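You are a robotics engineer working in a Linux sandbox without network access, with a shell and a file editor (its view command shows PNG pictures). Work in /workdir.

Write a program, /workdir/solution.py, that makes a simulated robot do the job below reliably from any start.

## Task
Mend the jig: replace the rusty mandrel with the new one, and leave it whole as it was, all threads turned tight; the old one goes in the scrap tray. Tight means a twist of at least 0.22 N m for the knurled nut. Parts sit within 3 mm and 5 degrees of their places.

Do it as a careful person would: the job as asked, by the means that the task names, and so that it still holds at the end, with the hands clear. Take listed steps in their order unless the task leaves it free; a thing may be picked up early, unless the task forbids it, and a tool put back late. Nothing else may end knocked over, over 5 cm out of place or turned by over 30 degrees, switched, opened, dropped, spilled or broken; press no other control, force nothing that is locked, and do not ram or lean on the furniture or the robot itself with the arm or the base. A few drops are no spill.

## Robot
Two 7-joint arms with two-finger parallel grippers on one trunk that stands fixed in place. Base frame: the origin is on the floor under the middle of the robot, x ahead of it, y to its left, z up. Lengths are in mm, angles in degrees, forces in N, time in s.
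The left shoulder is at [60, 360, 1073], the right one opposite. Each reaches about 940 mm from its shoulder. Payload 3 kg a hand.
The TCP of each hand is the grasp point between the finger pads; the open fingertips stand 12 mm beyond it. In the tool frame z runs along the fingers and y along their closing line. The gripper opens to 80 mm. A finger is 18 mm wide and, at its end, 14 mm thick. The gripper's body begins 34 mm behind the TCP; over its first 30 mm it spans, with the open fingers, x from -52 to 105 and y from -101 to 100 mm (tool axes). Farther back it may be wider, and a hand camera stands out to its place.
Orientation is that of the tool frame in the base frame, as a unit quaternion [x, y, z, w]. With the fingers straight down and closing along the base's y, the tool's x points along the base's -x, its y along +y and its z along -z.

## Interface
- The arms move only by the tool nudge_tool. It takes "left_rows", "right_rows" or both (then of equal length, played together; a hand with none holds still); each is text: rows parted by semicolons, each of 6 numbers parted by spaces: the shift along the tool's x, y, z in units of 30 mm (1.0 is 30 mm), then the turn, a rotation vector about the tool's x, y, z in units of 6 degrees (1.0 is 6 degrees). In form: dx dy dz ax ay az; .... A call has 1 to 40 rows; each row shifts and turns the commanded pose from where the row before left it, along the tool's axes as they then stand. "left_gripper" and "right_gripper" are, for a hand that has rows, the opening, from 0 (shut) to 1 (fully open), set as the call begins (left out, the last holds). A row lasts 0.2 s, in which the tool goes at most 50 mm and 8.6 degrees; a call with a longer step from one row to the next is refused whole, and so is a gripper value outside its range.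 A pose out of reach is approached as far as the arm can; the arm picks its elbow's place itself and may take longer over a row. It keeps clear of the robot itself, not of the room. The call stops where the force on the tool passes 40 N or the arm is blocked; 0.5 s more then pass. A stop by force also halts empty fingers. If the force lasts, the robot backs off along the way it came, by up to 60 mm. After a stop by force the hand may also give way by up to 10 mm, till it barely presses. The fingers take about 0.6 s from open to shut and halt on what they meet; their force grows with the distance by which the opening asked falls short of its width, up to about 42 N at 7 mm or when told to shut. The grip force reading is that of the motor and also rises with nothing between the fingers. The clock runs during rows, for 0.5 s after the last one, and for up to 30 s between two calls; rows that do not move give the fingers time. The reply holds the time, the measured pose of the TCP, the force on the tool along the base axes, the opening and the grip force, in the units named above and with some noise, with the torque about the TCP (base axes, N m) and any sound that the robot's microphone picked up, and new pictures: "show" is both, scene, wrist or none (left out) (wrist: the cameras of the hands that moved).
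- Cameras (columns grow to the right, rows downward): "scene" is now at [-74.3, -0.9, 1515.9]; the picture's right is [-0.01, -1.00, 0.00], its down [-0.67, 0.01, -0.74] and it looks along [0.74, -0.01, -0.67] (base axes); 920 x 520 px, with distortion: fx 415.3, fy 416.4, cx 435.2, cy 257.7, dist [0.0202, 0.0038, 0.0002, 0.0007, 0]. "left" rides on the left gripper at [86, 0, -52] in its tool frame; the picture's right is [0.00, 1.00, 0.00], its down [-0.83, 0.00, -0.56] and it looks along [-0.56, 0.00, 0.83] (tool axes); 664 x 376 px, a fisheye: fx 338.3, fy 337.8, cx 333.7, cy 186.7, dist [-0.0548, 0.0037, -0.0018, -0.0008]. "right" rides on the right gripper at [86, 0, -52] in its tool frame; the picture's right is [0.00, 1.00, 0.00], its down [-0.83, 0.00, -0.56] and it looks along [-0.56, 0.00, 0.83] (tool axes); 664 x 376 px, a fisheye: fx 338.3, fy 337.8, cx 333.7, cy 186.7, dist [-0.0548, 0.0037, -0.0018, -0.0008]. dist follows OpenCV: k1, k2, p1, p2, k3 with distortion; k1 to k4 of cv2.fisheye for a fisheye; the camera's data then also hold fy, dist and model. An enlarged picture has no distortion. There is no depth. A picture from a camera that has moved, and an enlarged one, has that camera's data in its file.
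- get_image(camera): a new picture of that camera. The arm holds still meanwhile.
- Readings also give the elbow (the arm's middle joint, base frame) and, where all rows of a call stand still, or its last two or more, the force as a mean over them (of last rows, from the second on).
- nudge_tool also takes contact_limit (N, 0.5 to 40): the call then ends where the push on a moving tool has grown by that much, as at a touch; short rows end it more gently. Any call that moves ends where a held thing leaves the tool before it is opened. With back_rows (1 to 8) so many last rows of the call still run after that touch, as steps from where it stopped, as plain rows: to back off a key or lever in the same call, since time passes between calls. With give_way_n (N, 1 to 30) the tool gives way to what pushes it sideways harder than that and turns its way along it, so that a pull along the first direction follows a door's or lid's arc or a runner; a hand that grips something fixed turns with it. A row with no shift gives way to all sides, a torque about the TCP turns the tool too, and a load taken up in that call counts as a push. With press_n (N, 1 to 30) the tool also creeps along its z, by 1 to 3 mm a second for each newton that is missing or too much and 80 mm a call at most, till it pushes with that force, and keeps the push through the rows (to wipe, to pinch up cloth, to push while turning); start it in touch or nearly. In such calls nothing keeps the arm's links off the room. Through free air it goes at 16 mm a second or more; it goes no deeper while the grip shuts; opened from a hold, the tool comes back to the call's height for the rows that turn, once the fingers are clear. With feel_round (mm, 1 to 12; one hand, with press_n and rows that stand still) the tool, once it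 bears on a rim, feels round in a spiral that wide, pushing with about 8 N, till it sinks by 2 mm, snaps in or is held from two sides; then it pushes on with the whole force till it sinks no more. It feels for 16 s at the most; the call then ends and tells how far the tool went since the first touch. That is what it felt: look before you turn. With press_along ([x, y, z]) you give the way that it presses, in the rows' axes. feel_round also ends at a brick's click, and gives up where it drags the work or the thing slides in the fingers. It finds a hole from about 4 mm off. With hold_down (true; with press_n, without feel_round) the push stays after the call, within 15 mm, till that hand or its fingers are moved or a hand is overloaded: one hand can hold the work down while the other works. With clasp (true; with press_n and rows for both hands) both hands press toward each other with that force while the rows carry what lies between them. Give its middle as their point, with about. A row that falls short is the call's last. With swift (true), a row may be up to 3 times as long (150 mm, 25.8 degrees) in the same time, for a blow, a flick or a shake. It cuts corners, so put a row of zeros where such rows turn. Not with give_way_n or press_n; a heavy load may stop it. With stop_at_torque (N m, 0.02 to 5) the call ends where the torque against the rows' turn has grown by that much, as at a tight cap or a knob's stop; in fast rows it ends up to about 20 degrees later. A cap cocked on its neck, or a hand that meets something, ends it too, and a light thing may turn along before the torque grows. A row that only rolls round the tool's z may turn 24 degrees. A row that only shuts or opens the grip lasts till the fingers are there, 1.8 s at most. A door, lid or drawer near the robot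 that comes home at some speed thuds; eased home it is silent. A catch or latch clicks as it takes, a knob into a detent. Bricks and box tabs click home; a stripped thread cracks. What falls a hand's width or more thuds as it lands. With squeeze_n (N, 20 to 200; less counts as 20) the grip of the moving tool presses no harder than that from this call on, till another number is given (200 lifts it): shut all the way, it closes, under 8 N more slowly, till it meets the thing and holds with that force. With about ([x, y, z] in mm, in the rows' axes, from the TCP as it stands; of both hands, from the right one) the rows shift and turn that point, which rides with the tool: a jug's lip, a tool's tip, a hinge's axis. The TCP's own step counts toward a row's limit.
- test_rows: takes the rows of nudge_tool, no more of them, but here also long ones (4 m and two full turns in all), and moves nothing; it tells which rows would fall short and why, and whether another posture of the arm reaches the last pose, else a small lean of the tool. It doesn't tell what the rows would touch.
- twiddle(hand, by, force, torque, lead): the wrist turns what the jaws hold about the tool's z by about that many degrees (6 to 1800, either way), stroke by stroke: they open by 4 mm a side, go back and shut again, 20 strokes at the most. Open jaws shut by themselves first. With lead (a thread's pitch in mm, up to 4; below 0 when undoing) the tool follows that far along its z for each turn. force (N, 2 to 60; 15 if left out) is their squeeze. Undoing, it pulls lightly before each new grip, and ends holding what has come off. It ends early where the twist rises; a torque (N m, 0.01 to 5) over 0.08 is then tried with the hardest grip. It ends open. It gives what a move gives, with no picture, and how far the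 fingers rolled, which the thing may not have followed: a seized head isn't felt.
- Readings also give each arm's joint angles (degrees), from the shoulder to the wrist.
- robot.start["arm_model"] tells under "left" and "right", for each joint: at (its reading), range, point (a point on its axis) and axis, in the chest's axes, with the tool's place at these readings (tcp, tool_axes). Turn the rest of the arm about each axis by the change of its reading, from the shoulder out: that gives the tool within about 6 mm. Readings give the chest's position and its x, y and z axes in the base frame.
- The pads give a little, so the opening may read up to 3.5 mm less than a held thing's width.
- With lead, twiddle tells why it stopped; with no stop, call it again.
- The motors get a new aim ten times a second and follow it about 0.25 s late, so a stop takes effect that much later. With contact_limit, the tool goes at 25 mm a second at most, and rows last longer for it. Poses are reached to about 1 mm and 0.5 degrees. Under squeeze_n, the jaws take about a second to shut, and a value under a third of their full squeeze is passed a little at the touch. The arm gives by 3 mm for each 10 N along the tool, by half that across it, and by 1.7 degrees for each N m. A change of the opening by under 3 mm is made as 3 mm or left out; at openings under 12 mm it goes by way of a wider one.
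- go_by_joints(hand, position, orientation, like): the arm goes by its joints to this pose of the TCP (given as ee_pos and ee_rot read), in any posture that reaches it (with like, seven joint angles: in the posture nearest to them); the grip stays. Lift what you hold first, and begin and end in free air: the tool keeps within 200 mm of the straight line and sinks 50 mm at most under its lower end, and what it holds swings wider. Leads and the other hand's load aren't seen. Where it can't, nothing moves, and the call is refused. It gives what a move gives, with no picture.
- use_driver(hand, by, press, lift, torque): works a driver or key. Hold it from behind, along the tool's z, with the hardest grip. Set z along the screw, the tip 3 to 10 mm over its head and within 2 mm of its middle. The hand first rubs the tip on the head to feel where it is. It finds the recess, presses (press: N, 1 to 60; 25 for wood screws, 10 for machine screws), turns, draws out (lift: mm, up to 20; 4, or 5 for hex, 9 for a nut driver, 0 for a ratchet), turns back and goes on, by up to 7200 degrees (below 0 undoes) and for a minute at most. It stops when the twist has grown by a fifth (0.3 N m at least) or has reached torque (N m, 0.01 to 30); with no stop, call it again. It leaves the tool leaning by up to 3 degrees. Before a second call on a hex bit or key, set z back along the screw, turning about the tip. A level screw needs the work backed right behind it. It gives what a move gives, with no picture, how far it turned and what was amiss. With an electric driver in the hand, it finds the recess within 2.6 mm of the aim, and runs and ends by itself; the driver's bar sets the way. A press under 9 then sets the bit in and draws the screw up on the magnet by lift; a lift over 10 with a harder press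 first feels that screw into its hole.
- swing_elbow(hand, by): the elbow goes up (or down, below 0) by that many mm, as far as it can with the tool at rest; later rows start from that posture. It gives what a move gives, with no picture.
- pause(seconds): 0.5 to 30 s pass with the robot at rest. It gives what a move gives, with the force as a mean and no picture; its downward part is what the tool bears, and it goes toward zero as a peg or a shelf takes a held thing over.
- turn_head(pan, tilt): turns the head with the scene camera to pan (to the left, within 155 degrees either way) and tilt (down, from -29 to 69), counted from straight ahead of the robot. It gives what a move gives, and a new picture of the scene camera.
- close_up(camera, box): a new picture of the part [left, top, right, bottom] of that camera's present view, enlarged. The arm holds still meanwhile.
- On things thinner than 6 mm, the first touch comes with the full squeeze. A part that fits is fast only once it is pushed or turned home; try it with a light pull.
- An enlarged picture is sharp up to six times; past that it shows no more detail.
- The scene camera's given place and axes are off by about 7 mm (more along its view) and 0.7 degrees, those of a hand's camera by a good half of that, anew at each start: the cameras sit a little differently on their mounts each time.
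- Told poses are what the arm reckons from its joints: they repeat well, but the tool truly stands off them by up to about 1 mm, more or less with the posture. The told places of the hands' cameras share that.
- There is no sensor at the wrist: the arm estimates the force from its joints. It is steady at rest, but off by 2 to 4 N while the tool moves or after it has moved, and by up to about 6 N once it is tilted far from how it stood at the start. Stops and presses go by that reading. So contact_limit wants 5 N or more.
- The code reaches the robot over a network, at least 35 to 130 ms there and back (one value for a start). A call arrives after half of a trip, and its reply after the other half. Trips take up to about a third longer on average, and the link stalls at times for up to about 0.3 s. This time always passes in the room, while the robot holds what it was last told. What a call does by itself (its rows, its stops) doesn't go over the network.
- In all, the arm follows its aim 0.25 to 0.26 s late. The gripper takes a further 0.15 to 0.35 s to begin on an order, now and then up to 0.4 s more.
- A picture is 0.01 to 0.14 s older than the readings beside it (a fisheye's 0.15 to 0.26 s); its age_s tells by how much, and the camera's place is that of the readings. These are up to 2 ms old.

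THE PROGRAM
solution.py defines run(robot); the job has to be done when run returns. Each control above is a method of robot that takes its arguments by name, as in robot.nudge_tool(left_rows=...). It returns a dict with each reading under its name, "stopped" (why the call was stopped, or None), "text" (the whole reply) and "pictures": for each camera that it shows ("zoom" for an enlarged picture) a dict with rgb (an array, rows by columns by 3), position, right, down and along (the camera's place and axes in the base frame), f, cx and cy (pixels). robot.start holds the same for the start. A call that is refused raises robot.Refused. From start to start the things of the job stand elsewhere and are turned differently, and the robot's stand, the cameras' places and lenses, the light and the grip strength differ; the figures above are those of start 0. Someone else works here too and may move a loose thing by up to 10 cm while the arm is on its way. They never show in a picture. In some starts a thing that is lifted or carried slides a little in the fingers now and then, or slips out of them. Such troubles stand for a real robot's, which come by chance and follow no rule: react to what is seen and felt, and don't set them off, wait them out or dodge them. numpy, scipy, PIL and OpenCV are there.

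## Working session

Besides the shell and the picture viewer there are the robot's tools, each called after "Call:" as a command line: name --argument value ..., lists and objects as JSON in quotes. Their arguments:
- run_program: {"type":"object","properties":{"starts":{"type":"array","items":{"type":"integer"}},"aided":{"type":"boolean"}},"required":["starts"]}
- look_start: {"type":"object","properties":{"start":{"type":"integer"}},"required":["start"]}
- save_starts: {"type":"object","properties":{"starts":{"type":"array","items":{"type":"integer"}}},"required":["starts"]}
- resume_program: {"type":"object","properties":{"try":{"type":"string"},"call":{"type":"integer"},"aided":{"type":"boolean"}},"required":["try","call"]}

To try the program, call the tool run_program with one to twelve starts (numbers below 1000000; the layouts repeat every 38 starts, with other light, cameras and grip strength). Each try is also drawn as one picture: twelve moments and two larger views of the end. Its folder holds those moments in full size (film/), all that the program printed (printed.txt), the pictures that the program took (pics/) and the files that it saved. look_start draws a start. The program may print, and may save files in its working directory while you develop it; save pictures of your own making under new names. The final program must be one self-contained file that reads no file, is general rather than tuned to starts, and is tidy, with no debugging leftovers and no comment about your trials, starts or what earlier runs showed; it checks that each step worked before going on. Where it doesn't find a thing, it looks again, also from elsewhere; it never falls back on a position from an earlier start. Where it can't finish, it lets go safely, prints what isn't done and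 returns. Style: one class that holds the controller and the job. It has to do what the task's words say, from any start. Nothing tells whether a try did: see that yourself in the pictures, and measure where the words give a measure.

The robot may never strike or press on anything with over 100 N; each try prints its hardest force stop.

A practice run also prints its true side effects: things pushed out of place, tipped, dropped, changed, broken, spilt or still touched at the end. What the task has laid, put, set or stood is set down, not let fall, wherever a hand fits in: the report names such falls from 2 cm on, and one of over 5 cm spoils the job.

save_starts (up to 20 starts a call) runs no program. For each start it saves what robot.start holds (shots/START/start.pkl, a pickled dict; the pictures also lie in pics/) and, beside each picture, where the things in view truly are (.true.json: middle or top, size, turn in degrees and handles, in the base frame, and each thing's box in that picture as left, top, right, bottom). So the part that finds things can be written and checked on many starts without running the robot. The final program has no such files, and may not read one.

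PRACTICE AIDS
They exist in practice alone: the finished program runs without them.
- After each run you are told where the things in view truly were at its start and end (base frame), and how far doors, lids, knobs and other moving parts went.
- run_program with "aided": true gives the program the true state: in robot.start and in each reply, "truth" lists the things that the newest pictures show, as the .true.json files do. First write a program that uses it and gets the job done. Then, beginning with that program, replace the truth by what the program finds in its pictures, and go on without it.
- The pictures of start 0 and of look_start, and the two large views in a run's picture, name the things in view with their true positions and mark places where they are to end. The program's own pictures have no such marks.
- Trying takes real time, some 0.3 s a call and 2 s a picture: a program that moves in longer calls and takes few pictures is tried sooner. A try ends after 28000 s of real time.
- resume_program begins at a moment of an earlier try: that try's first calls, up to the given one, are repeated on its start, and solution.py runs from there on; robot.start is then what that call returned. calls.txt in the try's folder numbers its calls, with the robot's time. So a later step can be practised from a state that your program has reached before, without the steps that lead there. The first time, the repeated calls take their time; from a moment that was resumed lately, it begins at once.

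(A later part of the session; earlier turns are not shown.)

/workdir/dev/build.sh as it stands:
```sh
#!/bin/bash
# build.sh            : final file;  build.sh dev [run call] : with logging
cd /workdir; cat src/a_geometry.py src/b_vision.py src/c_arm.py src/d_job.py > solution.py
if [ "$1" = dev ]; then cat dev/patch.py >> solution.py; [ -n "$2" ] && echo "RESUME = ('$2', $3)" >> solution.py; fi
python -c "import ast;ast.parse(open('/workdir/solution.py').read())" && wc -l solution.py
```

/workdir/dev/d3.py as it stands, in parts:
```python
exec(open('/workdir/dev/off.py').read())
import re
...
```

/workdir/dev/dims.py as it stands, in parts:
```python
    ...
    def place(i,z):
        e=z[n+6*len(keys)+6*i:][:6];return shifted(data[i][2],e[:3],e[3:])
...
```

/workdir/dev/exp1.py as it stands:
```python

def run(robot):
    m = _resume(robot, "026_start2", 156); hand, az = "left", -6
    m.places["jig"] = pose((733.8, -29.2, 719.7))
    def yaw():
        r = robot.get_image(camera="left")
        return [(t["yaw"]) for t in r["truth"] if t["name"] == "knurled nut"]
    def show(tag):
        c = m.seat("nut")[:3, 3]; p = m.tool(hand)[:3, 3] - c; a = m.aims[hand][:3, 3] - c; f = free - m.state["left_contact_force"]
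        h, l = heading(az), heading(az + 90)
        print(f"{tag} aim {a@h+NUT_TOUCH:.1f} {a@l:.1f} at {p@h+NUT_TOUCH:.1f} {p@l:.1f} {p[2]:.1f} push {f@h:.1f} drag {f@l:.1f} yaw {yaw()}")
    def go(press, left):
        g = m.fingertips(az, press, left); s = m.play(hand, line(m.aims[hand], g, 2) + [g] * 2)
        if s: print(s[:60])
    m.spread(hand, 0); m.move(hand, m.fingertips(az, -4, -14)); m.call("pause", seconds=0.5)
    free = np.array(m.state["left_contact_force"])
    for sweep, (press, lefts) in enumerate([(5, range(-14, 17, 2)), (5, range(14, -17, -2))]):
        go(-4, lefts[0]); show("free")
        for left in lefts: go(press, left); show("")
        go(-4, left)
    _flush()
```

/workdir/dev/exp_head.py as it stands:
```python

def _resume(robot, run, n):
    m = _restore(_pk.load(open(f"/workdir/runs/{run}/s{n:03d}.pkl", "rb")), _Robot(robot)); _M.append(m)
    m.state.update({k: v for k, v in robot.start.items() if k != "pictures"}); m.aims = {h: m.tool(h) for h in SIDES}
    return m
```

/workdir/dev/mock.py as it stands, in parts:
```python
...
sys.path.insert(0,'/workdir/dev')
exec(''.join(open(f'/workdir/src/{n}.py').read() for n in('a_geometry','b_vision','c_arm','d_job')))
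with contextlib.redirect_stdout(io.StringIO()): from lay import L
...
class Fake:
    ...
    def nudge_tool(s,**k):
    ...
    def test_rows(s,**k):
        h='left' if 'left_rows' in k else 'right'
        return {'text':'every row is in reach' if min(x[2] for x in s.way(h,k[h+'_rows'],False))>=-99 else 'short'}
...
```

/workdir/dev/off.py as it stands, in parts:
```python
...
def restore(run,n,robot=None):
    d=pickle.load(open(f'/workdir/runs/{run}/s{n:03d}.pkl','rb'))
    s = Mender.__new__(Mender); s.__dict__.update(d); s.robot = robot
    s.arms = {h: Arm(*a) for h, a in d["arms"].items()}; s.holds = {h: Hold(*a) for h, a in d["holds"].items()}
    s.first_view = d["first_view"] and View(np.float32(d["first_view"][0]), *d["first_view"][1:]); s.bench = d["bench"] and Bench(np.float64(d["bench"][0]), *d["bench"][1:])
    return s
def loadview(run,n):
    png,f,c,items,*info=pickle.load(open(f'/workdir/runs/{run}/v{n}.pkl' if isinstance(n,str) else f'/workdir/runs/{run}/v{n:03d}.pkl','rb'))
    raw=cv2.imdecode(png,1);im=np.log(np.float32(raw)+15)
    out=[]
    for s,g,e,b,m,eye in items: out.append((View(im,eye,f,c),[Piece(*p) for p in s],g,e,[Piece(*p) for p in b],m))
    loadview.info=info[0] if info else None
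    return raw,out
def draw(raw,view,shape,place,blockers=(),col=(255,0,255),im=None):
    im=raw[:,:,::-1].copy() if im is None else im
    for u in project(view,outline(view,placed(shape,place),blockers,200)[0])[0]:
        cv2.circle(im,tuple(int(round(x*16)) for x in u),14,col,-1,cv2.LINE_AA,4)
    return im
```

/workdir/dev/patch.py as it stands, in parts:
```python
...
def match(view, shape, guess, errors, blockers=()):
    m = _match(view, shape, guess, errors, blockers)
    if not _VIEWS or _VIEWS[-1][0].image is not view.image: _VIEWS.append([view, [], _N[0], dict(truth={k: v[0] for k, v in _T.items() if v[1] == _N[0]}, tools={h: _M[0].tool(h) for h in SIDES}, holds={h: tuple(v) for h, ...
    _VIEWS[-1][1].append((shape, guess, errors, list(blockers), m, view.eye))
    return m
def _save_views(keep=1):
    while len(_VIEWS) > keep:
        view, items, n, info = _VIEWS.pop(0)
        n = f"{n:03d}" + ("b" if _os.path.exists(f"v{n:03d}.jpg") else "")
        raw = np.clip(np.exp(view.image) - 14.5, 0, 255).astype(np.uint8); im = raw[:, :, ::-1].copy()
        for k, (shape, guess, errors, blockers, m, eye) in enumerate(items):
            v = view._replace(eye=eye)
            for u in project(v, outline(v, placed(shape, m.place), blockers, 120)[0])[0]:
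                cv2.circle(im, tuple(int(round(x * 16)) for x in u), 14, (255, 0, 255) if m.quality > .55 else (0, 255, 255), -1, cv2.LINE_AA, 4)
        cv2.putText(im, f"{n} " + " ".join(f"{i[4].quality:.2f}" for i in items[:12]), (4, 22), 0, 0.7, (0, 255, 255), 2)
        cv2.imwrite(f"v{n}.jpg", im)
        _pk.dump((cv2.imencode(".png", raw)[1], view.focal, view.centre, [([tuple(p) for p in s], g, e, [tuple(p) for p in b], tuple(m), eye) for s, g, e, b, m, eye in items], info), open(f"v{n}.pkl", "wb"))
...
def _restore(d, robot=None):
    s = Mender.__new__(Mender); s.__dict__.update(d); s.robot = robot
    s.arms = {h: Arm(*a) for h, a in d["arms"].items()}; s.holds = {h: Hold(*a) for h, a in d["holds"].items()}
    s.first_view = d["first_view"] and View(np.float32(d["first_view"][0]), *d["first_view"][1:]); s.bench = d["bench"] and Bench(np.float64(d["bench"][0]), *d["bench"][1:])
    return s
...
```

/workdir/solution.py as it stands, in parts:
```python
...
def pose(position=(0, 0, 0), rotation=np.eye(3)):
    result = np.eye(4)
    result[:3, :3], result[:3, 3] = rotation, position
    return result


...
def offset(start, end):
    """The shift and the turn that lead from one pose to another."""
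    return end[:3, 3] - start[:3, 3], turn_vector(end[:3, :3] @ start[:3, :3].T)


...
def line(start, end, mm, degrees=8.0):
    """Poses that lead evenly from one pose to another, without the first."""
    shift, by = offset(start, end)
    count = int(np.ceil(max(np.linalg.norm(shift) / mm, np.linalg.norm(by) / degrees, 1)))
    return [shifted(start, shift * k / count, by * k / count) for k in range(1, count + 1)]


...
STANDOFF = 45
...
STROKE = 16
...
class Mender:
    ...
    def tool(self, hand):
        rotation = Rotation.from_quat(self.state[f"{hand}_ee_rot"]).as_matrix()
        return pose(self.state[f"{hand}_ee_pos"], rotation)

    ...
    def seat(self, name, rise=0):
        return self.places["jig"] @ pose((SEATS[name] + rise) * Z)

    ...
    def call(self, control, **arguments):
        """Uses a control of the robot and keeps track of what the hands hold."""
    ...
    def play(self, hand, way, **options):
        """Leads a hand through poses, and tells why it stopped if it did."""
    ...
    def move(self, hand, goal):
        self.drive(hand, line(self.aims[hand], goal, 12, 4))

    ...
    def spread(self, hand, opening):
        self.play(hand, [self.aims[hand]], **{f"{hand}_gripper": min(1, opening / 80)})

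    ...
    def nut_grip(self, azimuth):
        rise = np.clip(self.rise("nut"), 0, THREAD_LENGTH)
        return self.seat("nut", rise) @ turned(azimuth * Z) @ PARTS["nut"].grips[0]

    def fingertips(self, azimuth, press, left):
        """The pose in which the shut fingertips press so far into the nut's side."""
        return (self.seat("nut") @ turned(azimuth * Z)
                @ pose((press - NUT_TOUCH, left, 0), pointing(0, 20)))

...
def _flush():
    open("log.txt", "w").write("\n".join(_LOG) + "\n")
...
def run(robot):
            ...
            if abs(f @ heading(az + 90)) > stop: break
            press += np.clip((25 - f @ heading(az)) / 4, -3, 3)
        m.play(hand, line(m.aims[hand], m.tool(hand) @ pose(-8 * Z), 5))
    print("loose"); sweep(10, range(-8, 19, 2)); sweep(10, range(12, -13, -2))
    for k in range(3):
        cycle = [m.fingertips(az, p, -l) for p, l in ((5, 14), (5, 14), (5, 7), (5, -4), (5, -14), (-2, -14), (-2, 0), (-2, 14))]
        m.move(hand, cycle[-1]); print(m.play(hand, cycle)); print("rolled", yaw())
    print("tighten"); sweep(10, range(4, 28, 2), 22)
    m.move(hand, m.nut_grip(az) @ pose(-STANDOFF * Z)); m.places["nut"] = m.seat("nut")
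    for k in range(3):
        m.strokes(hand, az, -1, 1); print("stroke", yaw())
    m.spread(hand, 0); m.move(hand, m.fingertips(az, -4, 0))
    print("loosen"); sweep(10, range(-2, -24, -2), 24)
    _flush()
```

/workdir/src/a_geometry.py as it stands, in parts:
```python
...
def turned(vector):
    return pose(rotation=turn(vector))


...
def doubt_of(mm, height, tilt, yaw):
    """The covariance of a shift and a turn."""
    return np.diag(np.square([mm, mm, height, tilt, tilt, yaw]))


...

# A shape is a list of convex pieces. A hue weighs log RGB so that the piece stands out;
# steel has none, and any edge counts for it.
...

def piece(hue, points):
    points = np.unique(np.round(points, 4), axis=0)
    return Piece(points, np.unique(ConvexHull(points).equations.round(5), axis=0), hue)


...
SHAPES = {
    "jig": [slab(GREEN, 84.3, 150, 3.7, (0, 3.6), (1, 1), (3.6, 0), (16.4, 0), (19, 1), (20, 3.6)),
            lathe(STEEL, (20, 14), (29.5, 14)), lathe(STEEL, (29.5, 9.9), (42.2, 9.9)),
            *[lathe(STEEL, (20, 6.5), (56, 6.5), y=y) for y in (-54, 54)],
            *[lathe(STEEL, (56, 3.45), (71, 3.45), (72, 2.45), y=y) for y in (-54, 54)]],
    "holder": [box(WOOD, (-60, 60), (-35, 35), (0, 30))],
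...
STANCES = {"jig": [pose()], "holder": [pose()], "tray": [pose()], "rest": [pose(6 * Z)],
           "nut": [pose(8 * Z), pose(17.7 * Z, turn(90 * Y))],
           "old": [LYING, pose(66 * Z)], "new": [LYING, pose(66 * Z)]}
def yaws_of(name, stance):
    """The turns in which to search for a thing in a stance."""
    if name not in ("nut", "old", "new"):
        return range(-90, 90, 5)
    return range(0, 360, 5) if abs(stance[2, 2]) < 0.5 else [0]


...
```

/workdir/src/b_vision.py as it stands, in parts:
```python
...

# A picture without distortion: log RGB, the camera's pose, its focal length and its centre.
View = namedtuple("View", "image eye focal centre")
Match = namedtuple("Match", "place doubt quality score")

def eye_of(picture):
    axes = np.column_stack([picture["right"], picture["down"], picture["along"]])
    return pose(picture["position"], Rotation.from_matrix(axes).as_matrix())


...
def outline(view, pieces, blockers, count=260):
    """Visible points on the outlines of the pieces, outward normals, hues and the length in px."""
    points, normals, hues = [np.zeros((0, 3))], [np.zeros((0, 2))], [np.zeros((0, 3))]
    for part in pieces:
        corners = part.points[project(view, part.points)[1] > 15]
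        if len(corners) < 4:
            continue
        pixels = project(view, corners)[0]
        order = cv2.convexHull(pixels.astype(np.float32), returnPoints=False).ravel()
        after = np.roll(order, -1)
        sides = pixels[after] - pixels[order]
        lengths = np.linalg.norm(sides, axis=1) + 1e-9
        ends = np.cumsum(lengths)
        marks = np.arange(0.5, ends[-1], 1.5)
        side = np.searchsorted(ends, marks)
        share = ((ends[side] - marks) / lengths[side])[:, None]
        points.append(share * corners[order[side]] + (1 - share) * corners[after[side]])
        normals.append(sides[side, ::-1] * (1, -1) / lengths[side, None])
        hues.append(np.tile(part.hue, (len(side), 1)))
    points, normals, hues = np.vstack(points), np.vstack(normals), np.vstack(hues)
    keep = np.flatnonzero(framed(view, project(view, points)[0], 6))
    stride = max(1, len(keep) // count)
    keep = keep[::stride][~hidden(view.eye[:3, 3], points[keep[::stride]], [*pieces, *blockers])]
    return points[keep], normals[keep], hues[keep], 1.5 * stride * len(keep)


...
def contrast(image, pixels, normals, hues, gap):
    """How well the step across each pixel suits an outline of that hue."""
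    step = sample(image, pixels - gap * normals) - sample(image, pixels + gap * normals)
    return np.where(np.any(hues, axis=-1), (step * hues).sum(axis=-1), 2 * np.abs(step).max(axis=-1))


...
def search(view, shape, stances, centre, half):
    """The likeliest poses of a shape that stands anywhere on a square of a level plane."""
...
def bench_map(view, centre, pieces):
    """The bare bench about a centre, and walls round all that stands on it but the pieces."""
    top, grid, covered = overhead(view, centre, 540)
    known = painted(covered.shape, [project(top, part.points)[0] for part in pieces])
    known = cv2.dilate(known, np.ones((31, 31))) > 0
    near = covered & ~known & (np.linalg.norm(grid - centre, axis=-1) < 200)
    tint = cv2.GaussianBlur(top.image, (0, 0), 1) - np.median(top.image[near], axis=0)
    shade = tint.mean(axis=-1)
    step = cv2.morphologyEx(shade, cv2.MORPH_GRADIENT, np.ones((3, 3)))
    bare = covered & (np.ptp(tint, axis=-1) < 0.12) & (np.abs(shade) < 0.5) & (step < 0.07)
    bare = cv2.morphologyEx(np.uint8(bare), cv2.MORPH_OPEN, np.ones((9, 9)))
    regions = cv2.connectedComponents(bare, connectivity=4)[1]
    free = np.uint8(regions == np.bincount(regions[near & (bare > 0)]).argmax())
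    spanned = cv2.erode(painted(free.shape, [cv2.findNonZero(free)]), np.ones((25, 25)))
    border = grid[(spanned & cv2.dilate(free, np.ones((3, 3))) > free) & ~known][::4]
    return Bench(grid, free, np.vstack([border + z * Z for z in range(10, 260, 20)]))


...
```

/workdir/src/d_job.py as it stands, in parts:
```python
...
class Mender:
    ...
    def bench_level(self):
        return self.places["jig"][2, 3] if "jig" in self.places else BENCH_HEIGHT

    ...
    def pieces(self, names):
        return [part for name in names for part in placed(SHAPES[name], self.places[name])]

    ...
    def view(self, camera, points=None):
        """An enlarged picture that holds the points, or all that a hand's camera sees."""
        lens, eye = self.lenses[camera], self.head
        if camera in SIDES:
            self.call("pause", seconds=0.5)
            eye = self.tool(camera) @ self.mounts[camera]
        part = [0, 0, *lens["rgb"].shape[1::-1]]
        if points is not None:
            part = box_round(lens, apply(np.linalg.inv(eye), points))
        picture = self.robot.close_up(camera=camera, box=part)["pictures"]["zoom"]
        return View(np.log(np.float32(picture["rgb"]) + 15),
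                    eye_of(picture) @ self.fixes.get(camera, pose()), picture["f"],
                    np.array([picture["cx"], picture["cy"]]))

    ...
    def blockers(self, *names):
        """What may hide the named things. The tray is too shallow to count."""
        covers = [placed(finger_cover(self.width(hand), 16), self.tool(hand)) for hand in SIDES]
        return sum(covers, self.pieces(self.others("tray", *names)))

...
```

Call:
resume_program --try "026_start2" --call 181 --aided true

```text
start 2: the program ran to its end; ended at 512 s after 154 calls; force stops 0; side effects: none; picture: runs/028_start2/film.png
truly, at the start (base frame, mm): new mandrel middle [655.0, -162.0, 798.0], turned -95.0 degrees; paper rest middle [735.0, -30.0, 782.0], turned -90.0 degrees; knurled nut middle [735.0, -30.0, 764.0], turned -90.0 degrees; rusty mandrel middle [735.0, -30.0, 810.0], turned -90.0 degrees; scrap tray top [767.0, 250.0, 724.0], turned -88.0 degrees; mandrel holder middle [685.0, -165.0, 735.0], turned -95.0 degrees; scrap tray middle [767.0, 250.0, 735.0], turned -88.0 degrees
truly, at the end (base frame, mm): new mandrel middle [735.0, -31.0, 810.0], turned -96.0 degrees; paper rest middle [725.0, -323.0, 726.0], turned -89.0 degrees; knurled nut middle [735.0, -30.0, 764.0], turned -26.0 degrees; rusty mandrel middle [592.0, 140.0, 726.0], turned 179.0 degrees; scrap tray top [767.0, 250.0, 724.0], turned -88.0 degrees; mandrel holder middle [685.0, -165.0, 735.0], turned -95.0 degrees; scrap tray middle [767.0, 250.0, 735.0], turned -88.0 degrees; leaflet middle [1020.0, -62.0, 853.0], turned -85.0 degrees
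.5 0.1 push 18.1 drag -2.6 yaw [19.0]
 aim 11.7 10.0 at 3.0 9.0 0.1 push 22.3 drag -5.7 yaw [21.0]
 aim 12.4 8.0 at 2.9 8.3 0.1 push 25.9 drag -8.4 yaw [22.0]
 aim 12.2 6.0 at 2.6 6.9 0.2 push 25.9 drag -9.5 yaw [28.0]
 aim 11.9 4.0 at 2.1 0.4 0.3 push 23.8 drag -1.9 yaw [49.0]
 aim 12.2 2.0 at 1.9 -0.8 0.2 push 25.1 drag -2.2 yaw [53.0]
 aim 12.2 -0.0 at 2.2 -2.3 0.0 push 24.3 drag -5.4 yaw [57.0]
 aim 12.4 -2.0 at 2.0 -3.9 -0.1 push 25.0 drag -5.3 yaw [62.0]
 aim 12.4 -4.0 at 2.6 -7.9 0.2 push 22.9 drag -1.4 yaw [75.0]
 aim 12.9 -6.0 at 2.8 -9.2 0.0 push 23.7 drag -0.8 yaw [80.0]
 aim 13.2 -8.0 at 3.2 -10.7 0.0 push 24.1 drag -3.4 yaw [84.0]
 aim 13.5 -10.0 at 3.5 -12.1 0.1 push 25.0 drag -2.8 yaw [89.0]
 aim 13.5 -12.0 at 4.1 -13.7 0.0 push 23.8 drag -2.1 yaw [95.0]
None
rolled [13.0]
None
rolled [-50.0]
None
rolled [-63.0]
tighten
free aim -4.0 4.0 at -3.8 3.9 0.4 push -0.7 drag -0.4 yaw [-63.0]
 aim 10.0 4.0 at 1.6 1.6 -1.3 push 16.4 drag -0.5 yaw [-63.0]
 aim 12.1 6.0 at 1.6 1.9 -1.5 push 21.9 drag 0.7 yaw [-63.0]
 aim 12.9 8.0 at 1.6 2.0 -1.5 push 22.3 drag 4.4 yaw [-63.0]
 aim 13.6 10.0 at 1.9 2.2 -1.1 push 23.0 drag 7.1 yaw [-63.0]
 aim 14.1 12.0 at 2.2 6.3 -1.2 push 23.9 drag 5.2 yaw [-63.0]
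 aim 14.4 14.0 at 2.4 6.6 -1.3 push 23.9 drag 6.7 yaw [-63.0]
 aim 14.6 16.0 at 2.6 7.1 -1.5 push 22.2 drag 10.3 yaw [-63.0]
 aim 15.3 18.0 at 2.9 8.1 -1.6 push 21.9 drag 12.7 yaw [-64.0]
 aim 16.1 20.0 at 3.1 8.5 -1.6 push 22.1 drag 15.2 yaw [-64.0]
 aim 16.8 22.0 at 3.0 8.8 -1.8 push 23.6 drag 16.7 yaw [-64.0]
 aim 17.2 24.0 at 3.4 9.3 -1.4 push 22.2 drag 19.7 yaw [-65.0]
 aim 17.9 26.0 at 3.5 9.7 -1.4 push 23.4 drag 21.7 yaw [-65.0]
stroke [-65.0]
stroke [-66.0]
stroke [-66.0]
loosen
free aim -4.0 -2.0 at -5.4 -0.9 -0.5 push 0.9 drag -2.2 yaw [-66.0]
 aim 10.0 -2.0 at 1.8 -1.3 -1.0 push 17.5 drag -3.4 yaw [-66.0]
 aim 11.9 -4.0 at 2.0 -1.9 -1.4 push 24.0 drag -7.5 yaw [-66.0]
 aim 12.1 -6.0 at 1.9 -2.7 -2.1 push 24.3 drag -8.9 yaw [-66.0]
 aim 12.3 -8.0 at 2.2 -7.2 -3.7 push 20.2 drag -3.9 yaw [-66.0]
 aim 13.5 -10.0 at 2.5 -8.9 -3.5 push 21.7 drag -4.4 yaw [-65.0]
 aim 14.3 -12.0 at 3.0 -9.9 -3.9 push 23.2 drag -8.8 yaw [-65.0]
 aim 14.8 -14.0 at 3.2 -10.3 -3.9 push 25.0 drag -11.7 yaw [-65.0]
 aim 14.8 -16.0 at 3.3 -10.5 -3.9 push 25.5 drag -13.5 yaw [-65.0]
 aim 14.7 -18.0 at 3.7 -11.1 -4.0 push 27.3 drag -16.7 yaw [-64.0]
 aim 14.1 -20.0 at 3.7 -11.3 -4.1 push 25.9 drag -18.2 yaw [-63.0]
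 aim 13.8 -22.0 at 7.0 -24.1 -3.5 push 10.9 drag 2.9 yaw [-17.0]
```

```bash
cd /workdir; head -20 runs/028_start2/printed.txt; python - <<'EOF'
s=open('dev/exp1.py').read()
a=s.index("    m.spread(hand, 0); m.move")
s=s[:a]+'''    m.places["nut"] = m.seat("nut")
    def stroke(limit, n=9, sense=-1):
        arc = [m.nut_grip(az + by) for by in np.linspace(0, STROKE, n)][::sense]
        m.spread(hand, 43); m.play(hand, line(m.aims[hand], arc[0], 12, 4)); m.spread(hand, 0)
        m.call("pause", seconds=0.5); t0 = np.array(m.state["left_ft_torque"]); f0 = np.array(m.state["left_contact_force"])
        s = m.play(hand, arc[1:], **({"stop_at_torque": limit} if limit else {}))
        t1 = np.array(m.state["left_ft_torque"]); m.call("pause", seconds=0.5); t2 = np.array(m.state["left_ft_torque"]); f2 = np.array(m.state["left_contact_force"])
        lag = offset(m.tool(hand), arc[-1])[1][2]
        m.spread(hand, 43); m.call("pause", seconds=0.5); t3 = np.array(m.state["left_ft_torque"])
        print(limit, n, "Tz %.2f %.2f %.2f open %.2f" % (t0[2], t1[2], t2[2], t3[2]), "dF", f2 - f0, "lag %.1f" % lag, (s or "")[:50], yaw())
    m.spread(hand, 43); m.move(hand, m.nut_grip(az))
    for limit in (None, 0.1, 0.2, 0.3, 0.4): stroke(limit)
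    stroke(0.2, 25)
    m.spread(hand, 43); m.move(hand, m.nut_grip(az)); m.move(hand, m.nut_grip(az) @ pose(-STANDOFF * Z)); m.spread(hand, 0)
    cycle = [m.fingertips(az, p, -l) for p, l in ((5, 14), (5, 14), (5, 7), (5, -4), (5, -14), (-2, -14), (-2, 0), (-2, 14))]
    m.move(hand, cycle[-1]); print(m.play(hand, cycle * 2)); print("rolled", yaw())
    m.move(hand, m.nut_grip(az) @ pose(-STANDOFF * Z)); m.spread(hand, 43); m.move(hand, m.nut_grip(az))
    for limit in (0.2, 0.3, 0.4, 0.6, 0.9, None): stroke(limit, 25)
    stroke(None); stroke(None, 9, 1); stroke(None, 9, 1)
    _flush()
'''
open('dev/exp3.py','w').write(s)
EOF
dev/build.sh dev; cat dev/exp_head.py dev/exp3.py >> solution.py
```

```text
loose
free aim -4.0 -8.0 at -3.6 -7.6 0.5 push 0.5 drag -0.1 yaw [78.0]
 aim 10.0 -8.0 at 2.7 -10.1 0.3 push 19.2 drag -0.8 yaw [85.0]
 aim 11.5 -6.0 at 2.8 -9.9 0.3 push 20.4 drag 1.6 yaw [85.0]
 aim 12.6 -4.0 at 2.8 -9.7 0.3 push 21.0 drag 4.5 yaw [84.0]
 aim 13.6 -2.0 at 2.8 -8.7 0.2 push 24.6 drag 5.5 yaw [81.0]
 aim 13.7 -0.0 at 2.4 -7.1 0.2 push 23.7 drag 5.5 yaw [75.0]
 aim 14.0 2.0 at 2.0 -2.9 0.2 push 26.0 drag 1.9 yaw [61.0]
 aim 13.8 4.0 at 2.1 -1.3 0.1 push 27.1 drag 1.5 yaw [56.0]
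 aim 13.2 6.0 at 2.0 0.0 0.0 push 23.3 drag 2.1 yaw [52.0]
 aim 13.7 8.0 at 1.8 1.8 -0.3 push 23.7 drag 3.3 yaw [47.0]
 aim 14.0 10.0 at 2.5 6.3 -0.6 push 24.8 drag -0.0 yaw [31.0]
 aim 14.0 12.0 at 2.9 7.4 -0.9 push 24.2 drag 0.3 yaw [28.0]
 aim 14.2 14.0 at 3.0 8.4 -0.9 push 25.4 drag 1.1 yaw [26.0]
 aim 14.1 16.0 at 3.9 10.4 -1.5 push 21.7 drag 3.7 yaw [19.0]
 aim 15.0 18.0 at 4.3 11.9 -1.4 push 21.5 drag 4.1 yaw [13.0]
free aim -4.0 12.0 at -4.0 12.2 0.3 push -0.1 drag -0.5 yaw [9.0]
 aim 10.0 12.0 at 2.8 9.5 0.1 push 18.1 drag -2.6 yaw [19.0]
 aim 11.7 10.0 at 3.0 9.0 0.1 push 22.3 drag -5.7 yaw [21.0]
 aim 12.4 8.0 at 2.9 8.3 0.1 push 25.9 drag -8.4 yaw [22.0]
1638 solution.py
```

Call:
resume_program --try "026_start2" --call 181 --aided true

```text
start 2: the program ran to its end; ended at 559 s after 148 calls; force stops 2, the hardest at 40 N; side effects: none; picture: runs/029_start2/film.png
truly, at the start (base frame, mm): new mandrel middle [655.0, -162.0, 798.0], turned -95.0 degrees; paper rest middle [735.0, -30.0, 782.0], turned -90.0 degrees; knurled nut middle [735.0, -30.0, 764.0], turned -90.0 degrees; rusty mandrel middle [735.0, -30.0, 810.0], turned -90.0 degrees; scrap tray top [767.0, 250.0, 724.0], turned -88.0 degrees; mandrel holder middle [685.0, -165.0, 735.0], turned -95.0 degrees; scrap tray middle [767.0, 250.0, 735.0], turned -88.0 degrees
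truly, at the end (base frame, mm): new mandrel middle [735.0, -31.0, 810.0], turned -96.0 degrees; paper rest middle [725.0, -323.0, 726.0], turned -89.0 degrees; knurled nut middle [735.0, -30.0, 764.0], turned -36.0 degrees; rusty mandrel middle [592.0, 140.0, 726.0], turned 179.0 degrees; scrap tray top [767.0, 250.0, 724.0], turned -88.0 degrees; mandrel holder middle [685.0, -165.0, 735.0], turned -95.0 degrees; scrap tray middle [767.0, 250.0, 735.0], turned -88.0 degrees; leaflet middle [1020.0, -62.0, 853.0], turned -85.0 degrees
None 9 Tz -0.22 -0.31 -0.26 open -0.13 dF [-2.5 -0.5  1. ] lag 0.0  [60.0]
0.1 9 Tz -0.09 -0.43 -0.40 open -0.28 dF [-0.8  1.9  0.1] lag 0.0  [41.0]
0.2 9 Tz -0.11 -0.31 -0.28 open -0.29 dF [-3.6  1.4  1.8] lag -0.1  [24.0]
0.3 9 Tz 0.01 -0.22 -0.28 open -0.23 dF [-2.8  3.1  1.8] lag -0.2  [5.0]
0.4 9 Tz -0.31 -0.45 -0.41 open -0.41 dF [-0.8  0.7 -0.5] lag -0.1  [-14.0]
0.2 25 Tz -0.01 -0.38 -0.38 open -0.35 dF [-2.3  2.   0.2] lag -0.1  [-34.0]
None
rolled [-59.0]
0.2 25 Tz -0.36 0.05 -0.32 open -0.21 dF [-0.5  3.4 -1.5] lag -4.9 stopped in row 20 (left hand): the torque grew by  [-61.0]
0.3 25 Tz -0.48 -0.58 -0.43 open -0.33 dF [0.  2.4 0.7] lag -14.8 stopped in row 4 (left hand): the torque grew by t [-61.0]
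0.4 25 Tz -0.40 -0.24 -0.10 open -0.22 dF [-3.1  1.   0. ] lag -4.8 stopped in row 19 (left hand): the torque grew by  [-62.0]
0.6 25 Tz -0.02 0.17 0.22 open -0.15 dF [ 0.4 -2.3  0.7] lag -0.1  [-65.0]
0.9 25 Tz -0.38 -0.02 0.00 open -0.24 dF [ 0.4 -4.2 -1. ] lag 0.1  [-67.0]
None 25 Tz -0.32 -0.43 -0.45 open -0.37 dF [-3.  -1.3 -1.5] lag 0.2  [-67.0]
None 9 Tz 0.19 -0.04 -0.14 open -0.24 dF [-0.9  1.6 -0.2] lag 0.1  [-67.0]
None 9 Tz -0.11 -0.42 -0.41 open -0.33 dF [ 2.2 -1.   1.5] lag 0.6  [-51.0]
None 9 Tz -0.29 -0.21 -0.17 open -0.15 dF [ 1.9 -0.6 -1.2] lag 0.5  [-36.0]
```

```bash
cd /workdir; cat > dev/ed.py <<'EOF'
import sys
def sub(f,a,b,n=1):
    p=f'/workdir/src/{f}.py';s=open(p).read()
    assert s.count(a)==n,(s.count(a),a)
    open(p,'w').write(s.replace(a,b))
def cut(f,a,b,new):
    p=f'/workdir/src/{f}.py';s=open(p).read()
    assert s.count(a)==1,(s.count(a),a)
    i=s.index(a);j=s.index(b,i+1)
    open(p,'w').write(s[:i]+new+s[j:])
A,B,C,D='a_geometry','b_vision','c_arm','d_job'
EOF
cp -r src dev/src_026
python - <<'EOF'
exec(open('/workdir/dev/ed.py').read())
cut(A,"# A shape is a list","\n\ndef piece",'''# A shape is a list of convex pieces. A hue weighs a picture's channels so that the piece stands
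# out; steel has none, and any edge counts for it.
Piece = namedtuple("Piece", "points planes hue")
GREEN, RED, RUST = (-1.6, 1.6, 0, 0), (1, -1, 0, 0), (-0.7, 0.7, -0.7, -1.1)
WOOD, BRASS, STEEL = (1.2, 0, -1.2, 0), (0.4, 0.4, -0.8, 0), (0, 0, 0, 0)
BLACK, WHITE = (-0.4, -0.4, -0.4, 0), (0.4, 0.4, 0.4, 0)
''')
sub(B,'''# A picture without distortion: log RGB, the camera's pose, its focal length and its centre.''','''# A picture without distortion: its channels, the camera's pose, its focal length and its centre.''')
sub(B,'''def eye_of(picture):''','''def channels(rgb):
    """Log red, green and blue, and how much more or less red than rust each pixel is."""
    logs = np.log(np.float32(rgb) + 15)
    return np.dstack([logs, np.abs(logs[..., 0] - logs[..., 1] - 0.42)])


def eye_of(picture):''')
sub(B,"[np.zeros((0, 2))], [np.zeros((0, 3))]","[np.zeros((0, 2))], [np.zeros((0, 4))]")
sub(B,'''    return np.where(np.any(hues, axis=-1), (step * hues).sum(axis=-1), 2 * np.abs(step).max(axis=-1))''','''    any_edge = 2 * np.abs(step[..., :3]).max(axis=-1)
    return np.where(np.any(hues, axis=-1), (step * hues).sum(axis=-1), any_edge)''')
sub(B,"    tint = cv2.GaussianBlur(top.image, (0, 0), 1) - np.median(top.image[near], axis=0)","    tint = (cv2.GaussianBlur(top.image, (0, 0), 1) - np.median(top.image[near], axis=0))[..., :3]")
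sub(D,'''        return View(np.log(np.float32(picture["rgb"]) + 15),
                    eye_of(picture) @ self.fixes.get(camera, pose()), picture["f"],
                    np.array([picture["cx"], picture["cy"]]))''','''        return View(channels(picture["rgb"]), eye_of(picture) @ self.fixes.get(camera, pose()),
                    picture["f"], np.array([picture["cx"], picture["cy"]]))''')
s=open('/workdir/dev/patch.py').read().replace("np.exp(view.image)","np.exp(view.image[..., :3])");open('/workdir/dev/patch.py','w').write(s)
s=open('/workdir/dev/off.py').read()
s=s.replace("im=np.log(np.float32(raw)+15)","im=channels(raw)").replace("[Piece(*p) for p in s]","[_pc(p) for p in s]").replace("[Piece(*p) for p in b]","[_pc(p) for p in b]")
s=s.replace("def loadview","def _pc(p):\n    h=tuple(p[2]);return Piece(p[0],p[1],h if len(h)==4 else RUST if h==(0.35,-0.35,-0.7) else h+(0,))\ndef loadview")
s=s.replace('View(np.float32(d["first_view"][0])','View(channels(np.exp(np.float32(d["first_view"][0][...,:3]))-15)')
open('/workdir/dev/off.py','w').write(s)
EOF
grep -n "log\|image" dev/mock.py | head; cat > dev/d4.py <<'EOF'
exec(open('/workdir/dev/off.py').read())
import glob,os
ims=[]
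for f in sorted(glob.glob('runs/026_*/v*.pkl')):
    run=f.split('/')[1];n=f.split('/v')[-1][:-4]
    raw,it=loadview(run,n)
    it=[i for i in it if tuple(i[1][0].hue)==RUST]
    if not it or len(it)>3: continue
    fs=[match(v,s,g,e,b) for v,s,g,e,b,m in it];f=max(fs,key=lambda f:f.score)
    t=loadview.info['truth'].get('old');o=max([Match(*i[5]) for i in it],key=lambda f:f.score)
    print(run[4:],n,'q %.2f -> %.2f'%(o.quality,f.quality),*([o.place[:3,3]-t['centre'],f.place[:3,3]-t['centre'],'tilt %.0f true %d'%(np.degrees(np.arccos(f.place[2,2])),t['tilt'])] if t else []))
EOF
python dev/d4.py
```

```text
start0 084 q 0.95 -> 0.95 [0.4 0.  0.5] [0.3 0.  0.6] tilt 0 true 0
start0 089 q 0.85 -> 0.86 [-0.2  0.4 -0.1] [-0.3  0.4  0. ] tilt 0 true 0
start0 097 q 0.98 -> 0.97 [ 0.8 -2.5  3.7] [ 0.8 -2.5  3.6] tilt 95 true 94
start0 104 q 0.88 -> 0.88 [ 0.7 -3.4  1.7] [ 0.7 -3.4  1.7] tilt 92 true 94
start0 213 q 0.90 -> 0.89 [ 1.1 -3.8  2.2] [ 1.1 -3.9  2.3] tilt 92 true 94
start0 218 q 0.88 -> 0.88 [ 1.  -4.5  2.7] [ 1.  -4.6  2.8] tilt 92 true 94
start0 226 q 0.68 -> 0.85 [4.  1.1 8.4] [-0.7 -2.7  1.7] tilt 94 true 95
start0 233 q 0.00 -> 0.86 [ 2.2 -0.6  1.4] [-2.3 -3.8  2.1] tilt 92 true 94
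start0 258 q 0.45 -> 0.40 [-43.5  24.4  -5. ] [-47.4  25.3   2.4] tilt 86 true 94
start16 098 q 0.93 -> 0.93 [ 0.5 -1.2 -0.4] [ 0.5 -1.1 -0.2] tilt 0 true 0
start16 103 q 0.93 -> 0.93 [ 0.9 -0.6  0. ] [ 0.8 -0.6  0.2] tilt 0 true 0
start16 111 q 0.68 -> 0.80 [ 0.7 -1.7 -0.5] [-0.9  0.5 -2.1] tilt 94 true 93
start16 118 q 0.54 -> 0.84 [-0.  -1.8 -2.6] [ 0.5 -2.7 -1.2] tilt 92 true 94
start2 093 q 0.96 -> 0.97 [ 0.4 -0.1  0.8] [0.1 0.1 1. ] tilt 0 true 0
start2 099 q 0.92 -> 0.93 [0.  0.3 1.4] [-0.2  0.3  1.8] tilt 0 true 0
start2 106 q 0.88 -> 0.88 [ 0.1 -2.1  1.3] [ 0.1 -2.2  1.3] tilt 93 true 93
start2 114 q 0.88 -> 0.87 [ 0.2 -2.   1.4] [ 0.2 -2.2  1.6] tilt 92 true 94
start2 259 q 0.89 -> 0.90 [0.2 1.1 1.7] [0.2 1.1 1.8] tilt 93 true 94
start2 264 q 0.89 -> 0.89 [ 0.1 -0.2  2.1] [ 0.1 -0.3  2.2] tilt 92 true 94
start2 271 q 0.46 -> 0.84 [2.  0.9 7.8] [-2.7  0.6  2.5] tilt 94 true 95
start2 277 q 0.49 -> 0.84 [3.2 2.3 8.7] [-2.7  0.4  2.4] tilt 93 true 95
start2 282 q 0.00 -> 0.84 [0.5 0.6 2.4] [-2.3  0.2  2.3] tilt 94 true 95
start22 108 q 0.89 -> 0.86 [ 0.3 -0.6 -0.1] [ 0.2 -0.6 -0. ] tilt 0 true 0
start22 113 q 0.89 -> 0.90 [ 0.3 -0.5  0.2] [ 0.2 -0.5  0.4] tilt 0 true 0
start22 121 q 0.81 -> 0.88 [-0.8 -1.8 -0. ] [-0.7 -1.7  0.6] tilt 92 true 94
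start22 128 q 0.87 -> 0.87 [-0.9 -1.6  1. ] [-0.9 -1.6  1.1] tilt 92 true 94
start22 232 q 0.90 -> 0.90 [-0.3 -1.3  1.1] [-0.3 -1.3  1.1] tilt 92 true 94
start22 237 q 0.88 -> 0.88 [-0.1 -1.   1.3] [-0.1 -1.   1.3] tilt 92 true 94
start22 244 q 0.63 -> 0.86 [9.7 2.4 8.3] [-1.9 -0.7  1.7] tilt 94 true 96
start22 251 q 0.00 -> 0.86 [8.5 3.  0.5] [-1.8  0.2  1.4] tilt 91 true 94
start22 276 q 0.38 -> 0.39 [ -4.3 -46.7   6. ] [  1.3 -54.2  -2.4] tilt 92 true 94
start22 279 q 0.48 -> 0.57 [48.3 70.3 -2.3] [ 70.9 -36.5 -17.1] tilt 98 true 94
start22 299 q 0.46 -> 0.36 [ -3.4 -48.9   4.9] [ -0.8 -53.5  -4.9] tilt 84 true 94
start3 135 q 0.89 -> 0.88 [-1.7 -0.3 -0.4] [-2.  -0.4 -0.2] tilt 0 true 0
start3 140 q 0.89 -> 0.87 [-1.8 -1.1 -1.2] [-2.  -1.1 -1. ] tilt 0 true 0
start3 148 q 0.78 -> 0.80 [-1.2 -1.3  0.3] [-1.8 -1.3 -0. ] tilt 93 true 94
start3 155 q 0.78 -> 0.79 [-0.1 -1.9  0.5] [-1.4 -1.8 -0.4] tilt 92 true 94
start4 131 q 0.97 -> 0.97 [-0.8  1.  -0. ] [-0.8  1.  -0. ] tilt 0 true 0
start4 136 q 0.96 -> 0.96 [-1.   1.2  1.1] [-1.   1.2  1.1] tilt 0 true 0
start4 144 q 0.81 -> 0.81 [ 0.6 -0.3  1.1] [ 0.6 -0.3  1. ] tilt 92 true 91
start4 151 q 0.88 -> 0.88 [ 0.7 -0.7  1.7] [ 0.7 -0.7  1.7] tilt 93 true 94
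start4 294 q 0.87 -> 0.87 [-0.   0.3 -0.5] [-0.   0.3 -0.5] tilt 94 true 94
start4 299 q 0.86 -> 0.86 [ 0.3 -0.6 -1.3] [ 0.3 -0.7 -1.3] tilt 94 true 94
start4 306 q 0.00 -> 0.73 [ 0.3 -1.3 -1.3] [-0.7 -1.3 -1.3] tilt 93 true 93
```

```bash
cd /workdir; cat > dev/d5.py <<'EOF'
exec(open('/workdir/dev/off.py').read())
run='026_start3';m=restore(run,129);raw,it=loadview(run,131);v=it[0][0];name='nut'
centre=m.places[name][:3,3]*(1,1,0)+m.bench_level()*Z
st=[turned(yaw*Z)@s for s in STANCES[name] for yaw in yaws_of(name,s)]
t=time.time();gs=search(v,SHAPES[name],st,centre,260);print(time.time()-t)
im=None
for g in gs:
    f=match(v,SHAPES[name],g,np.sqrt(doubt_of(7,7,9,6)),m.blockers(name));print(g[:3,3],g[:3,2],'->',f.place[:3,3],f.place[:3,2],round(f.quality,2),round(f.score))
    im=draw(raw,v,SHAPES[name],g,im=im)
print(search(v,SHAPES[name],st[:1],centre,260)[0][:3,3])
cv2.imwrite('tmp_a.png',im)
EOF
python dev/d5.py; awk '$1>=20 && $1<=53' runs/026_start4/log.txt | grep -E "locate|TROUBLE|plan" | cut -c1-200
```

```text
4.840812921524048
[685.7 118.3 737.4] [0.6 0.8 0. ] -> [685.7 114.  728.4] [ 0.6  0.5 -0.6] 1.0 25
[685.7 118.3 737.4] [-0.6 -0.8  0. ] -> [685.7 114.  728.4] [-0.6 -0.5  0.6] 1.0 25
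[685.3 114.4 727.7] [0. 0. 1.] -> [687.1 114.9 724. ] [-0.2  0.1  1. ] 1.0 32
[685.7 116.5 737.4] [1.  0.3 0. ] -> [689.7 114.6 718.4] [ 0.9  0.2 -0.4] 1.0 28
[685.7 116.5 737.4] [-1.  -0.3  0. ] -> [689.7 114.6 718.4] [-0.9 -0.2  0.4] 1.0 28
[760.9 -72.4 737.4] [0.8 0.6 0. ] -> [760.9 -72.4 737.4] [0.8 0.6 0. ] 0.0 0
[685.3 114.4 727.7]
 22   39.1 locate jig OK [0.99] [735.9 -80.4 719.3] tilt 0.4 yaw -0.0 moved [0.7 0. ] sd [0.1 0.2 0.1 0.1 0.1 0.1] 
 22   39.1 locate rest OK [0.96] [736.  -80.7 780.9] tilt 0.2 yaw 0.0 moved [0.4 0.1] sd [0.  0.2 0.1 0.1 0.2 0.1] err [ 1.  -0.7 -1.1] true yaw -90.0 tilt 0
 25   45.8 plan_held rest (37, 12, array([ 625. , -211.9,  734.1]), 'z[  0 -37 -93] x[  0  93 -37]', array([ 36,  71,  11,  62,  11,  34, -60])) 0.2s
 27   48.3 TROUBLE the paper rest slipped out of the fingers
 30   52.0 locate rest OK [0.97, 0.98, 0.97, 0.97, 0.97, 0.0, 0.0, 0.0, 0.0, 0.0, 0.0, 0.0, 0.0, 0.0, 0.0, 0.0, 0.0, 0.0, 0.0, 0.0, 0.42] [735.8 -81.1 780.1] tilt 0.2 yaw 0.1 moved [74.2  0.3] sd [0.1
 30   52.0 plan_pick rest (87, 'left', [0], 'z[  0 -37 -93] x[  0  93 -37]', array([ 18,  61,  14,  71,  12,  41, -75])) 0.4s
 34   63.0 locate jig OK [0.98] [735.9 -80.2 719.1] tilt 0.5 yaw -0.0 moved [0.3 0.1] sd [0.1 0.2 0.2 0.1 0.1 0.1] 
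 34   63.0 locate rest OK [0.92] [736.2 -80.5 780.7] tilt 0.2 yaw 0.3 moved [1.  0.2] sd [0.  0.3 0.2 0.1 0.3 0.1] err [ 1.2 -0.5 -1.3] true yaw -90.0 tilt 0
 34   63.0 plan_pick rest (89, 'left', [0], 'z[  0 -37 -93] x[  0  93 -37]', array([ 18,  61,  14,  71,  12,  41, -75])) 0.3s
 39   68.5 locate jig OK [0.97] [735.5 -80.5 719.4] tilt 0.4 yaw -0.0 moved [0.6 0.1] sd [0.1 0.2 0.1 0.1 0.1 0.1] 
 39   68.5 locate rest OK [0.96] [735.7 -80.7 781. ] tilt 0.2 yaw 0.3 moved [0.1 0.1] sd [0.  0.2 0.1 0.1 0.2 0.1] err [ 0.7 -0.7 -1. ] true yaw -90.0 tilt 0
 42   75.3 plan_held rest (40, 13, array([ 628.6, -213.5,  734.1]), 'z[ 10 -36 -93] x[-24  90 -37]', array([ 39,  69,   7,  65,  11,  28, -43])) 0.2s
 46   83.5 locate rest OK [0.88, 0.88] [ 641.2 -259.8  774.4] tilt 0.2 yaw 14.4 moved [0.7 0.5] sd [0.1 0.3 0.1 0.1 0.2 0.1] err [ 0.2  0.2 -1.6] true yaw -76.0 tilt 0
 46   83.5 plan_held rest (49, 4, array([ 611.9, -229.4,  734.4]), 'z[ 10 -36 -93] x[-25  89 -37]', array([ 39,  70,  11,  65,   5,  27, -38])) 0.2s
 53   94.8 locate rest OK [1.0] [ 625.1 -276.2  724.7] tilt 0.3 yaw 14.6 moved [0.4 0.5] sd [0.1 0.2 0.1 0.1 0.3 0.1] err [ 0.1  0.8 -1.3] true yaw -75.0 tilt 0
```

View /workdir/tmp_a.png

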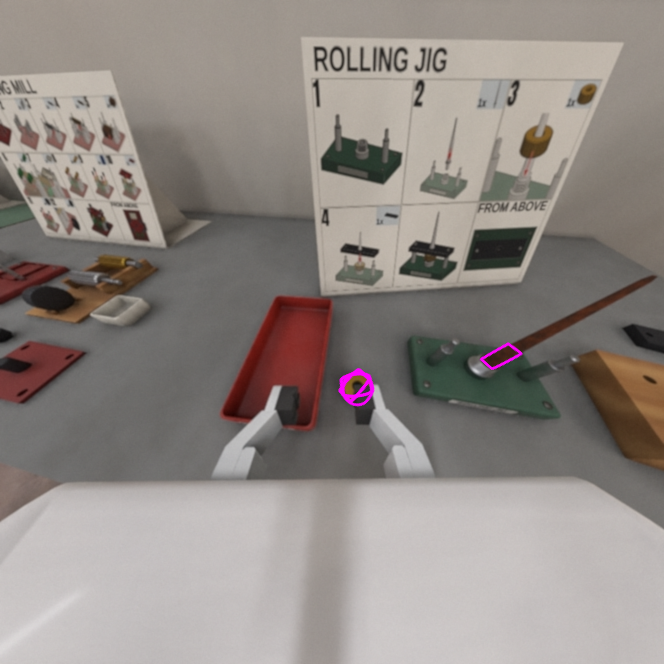

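```bash
cd /workdir; cat > dev/exp4.py <<'EOF'

def run(robot):
    r = robot.nudge_tool(right_rows=";".join(["0 0 -0.25 0 0 0"] * 6)); print(r["text"][:1500])
    r = robot.nudge_tool(right_rows="0 0 0 0 0 0"); print(r["right_ee_pos"], r["stopped"])
    print(robot.test_rows(right_rows=";".join(["0 0 -0.25 0 0 0"] * 6))["text"][:600])
EOF
cp dev/exp4.py solution.py
```

```text
(no output)
```

Call:
resume_program --try "026_start0" --call 127

```text
start 0: the program ran to its end; ended at 249 s after 3 calls; force stops 0; side effects: rol nut is still touched; picture: runs/030_start0/film.png
truly, at the start (base frame, mm): new mandrel middle [802.0, -197.0, 798.0], turned -68.0 degrees; paper rest middle [785.0, -30.0, 782.0], turned -90.0 degrees; knurled nut middle [785.0, -30.0, 764.0], turned -90.0 degrees; rusty mandrel middle [785.0, -30.0, 810.0], turned -90.0 degrees; scrap tray top [795.0, 173.0, 724.0], turned -55.0 degrees; scrap tray middle [795.0, 173.0, 735.0], turned -55.0 degrees; mandrel holder middle [830.0, -185.0, 735.0], turned -68.0 degrees
truly, at the end (base frame, mm): new mandrel middle [785.0, -30.0, 810.0], turned -52.0 degrees; paper rest middle [691.0, -212.0, 726.0], turned -74.0 degrees; knurled nut middle [786.0, 331.0, 766.0], turned -140.0 degrees; rusty mandrel middle [626.0, 47.0, 726.0], turned 179.0 degrees; scrap tray top [795.0, 173.0, 724.0], turned -55.0 degrees; scrap tray middle [795.0, 173.0, 735.0], turned -55.0 degrees; mandrel holder middle [829.0, -185.0, 735.0], turned -68.0 degrees; catch tray middle [795.0, 535.0, 731.0], turned -90.0 degrees; top plate middle [680.0, 580.0, 732.0], turned -90.0 degrees; leaflet middle [1084.0, 107.0, 853.0], turned -101.0 degrees; hand wheel middle [787.0, 660.0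, 747.0], turned 112.0 degrees; steel roller middle [850.0, 652.0, 743.0], turned 5.0 degrees; roller rest middle [845.0, 660.0, 732.0], turned -90.0 degrees; brass roller middle [907.0, 660.0, 745.0], turned 0.0 degrees; thumb nut middle [713.0, 687.0, 728.0], turned -90.0 degrees; thumb nut middle [655.0, 687.0, 728.0], turned -90.0 degrees
time_s: 248.1
left_ee_pos: [783.9, 329.0, 771.3]
left_ee_rot: [0.791, 0.212, 0.554, -0.15]
left_contact_force: [1.1, -3.9, -2.4]
left_ft_torque: [0.46, -0.03, 0.27]
left_grip_width: 35.2
left_finger_force: 41.4
left_joint angles: [20.2, 53.0, -13.7, 96.5, -123.2, 41.4, -20.3]
left_elbow: [348.8, 274.9, 1198.8]
right_ee_pos: [773.4, -20.2, 824.3]
right_ee_rot: [0.751, -0.275, 0.564, 0.205]
right_contact_force: [2.9, 0.4, -5.6]
right_ft_torque: [-0.47, -0.73, -0.62]
right_grip_width: 18.9
right_finger_force: 0.1
right_joint angles: [43.0, 66.6, -9.3, 65.0, -77.6, 65.9, -51.9]
right_elbow: [304.9, -150.0, 1124.1]
right hand out of reach, approached as far as the arm can: row 3 (row 3: the arm would meet the other arm; short by 7.0 mm and 0.0 degrees)
right joints allow a turn about the tool's z of: [170.0, -150.0]
chest position: [-0.1, 0.0, 1073.1]
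chest axes: [[1.0, 0.0, 0.0], [0.0, 1.0, 0.0], [0.0, 0.0, 1.0]]
head pan, tilt: [0.1, 42.0]
[773.5, -20.4, 824.3] None
right hand would fall short: row 1, 2, 3, 4, 5, 6 (row 1: the arm would meet the other arm; short by 8.0 mm and 0.0 degrees; no clear posture reaches the last pose from here; it does with the tool turned by [3.0, -3.0, 14.0] degrees about the base axes)
```

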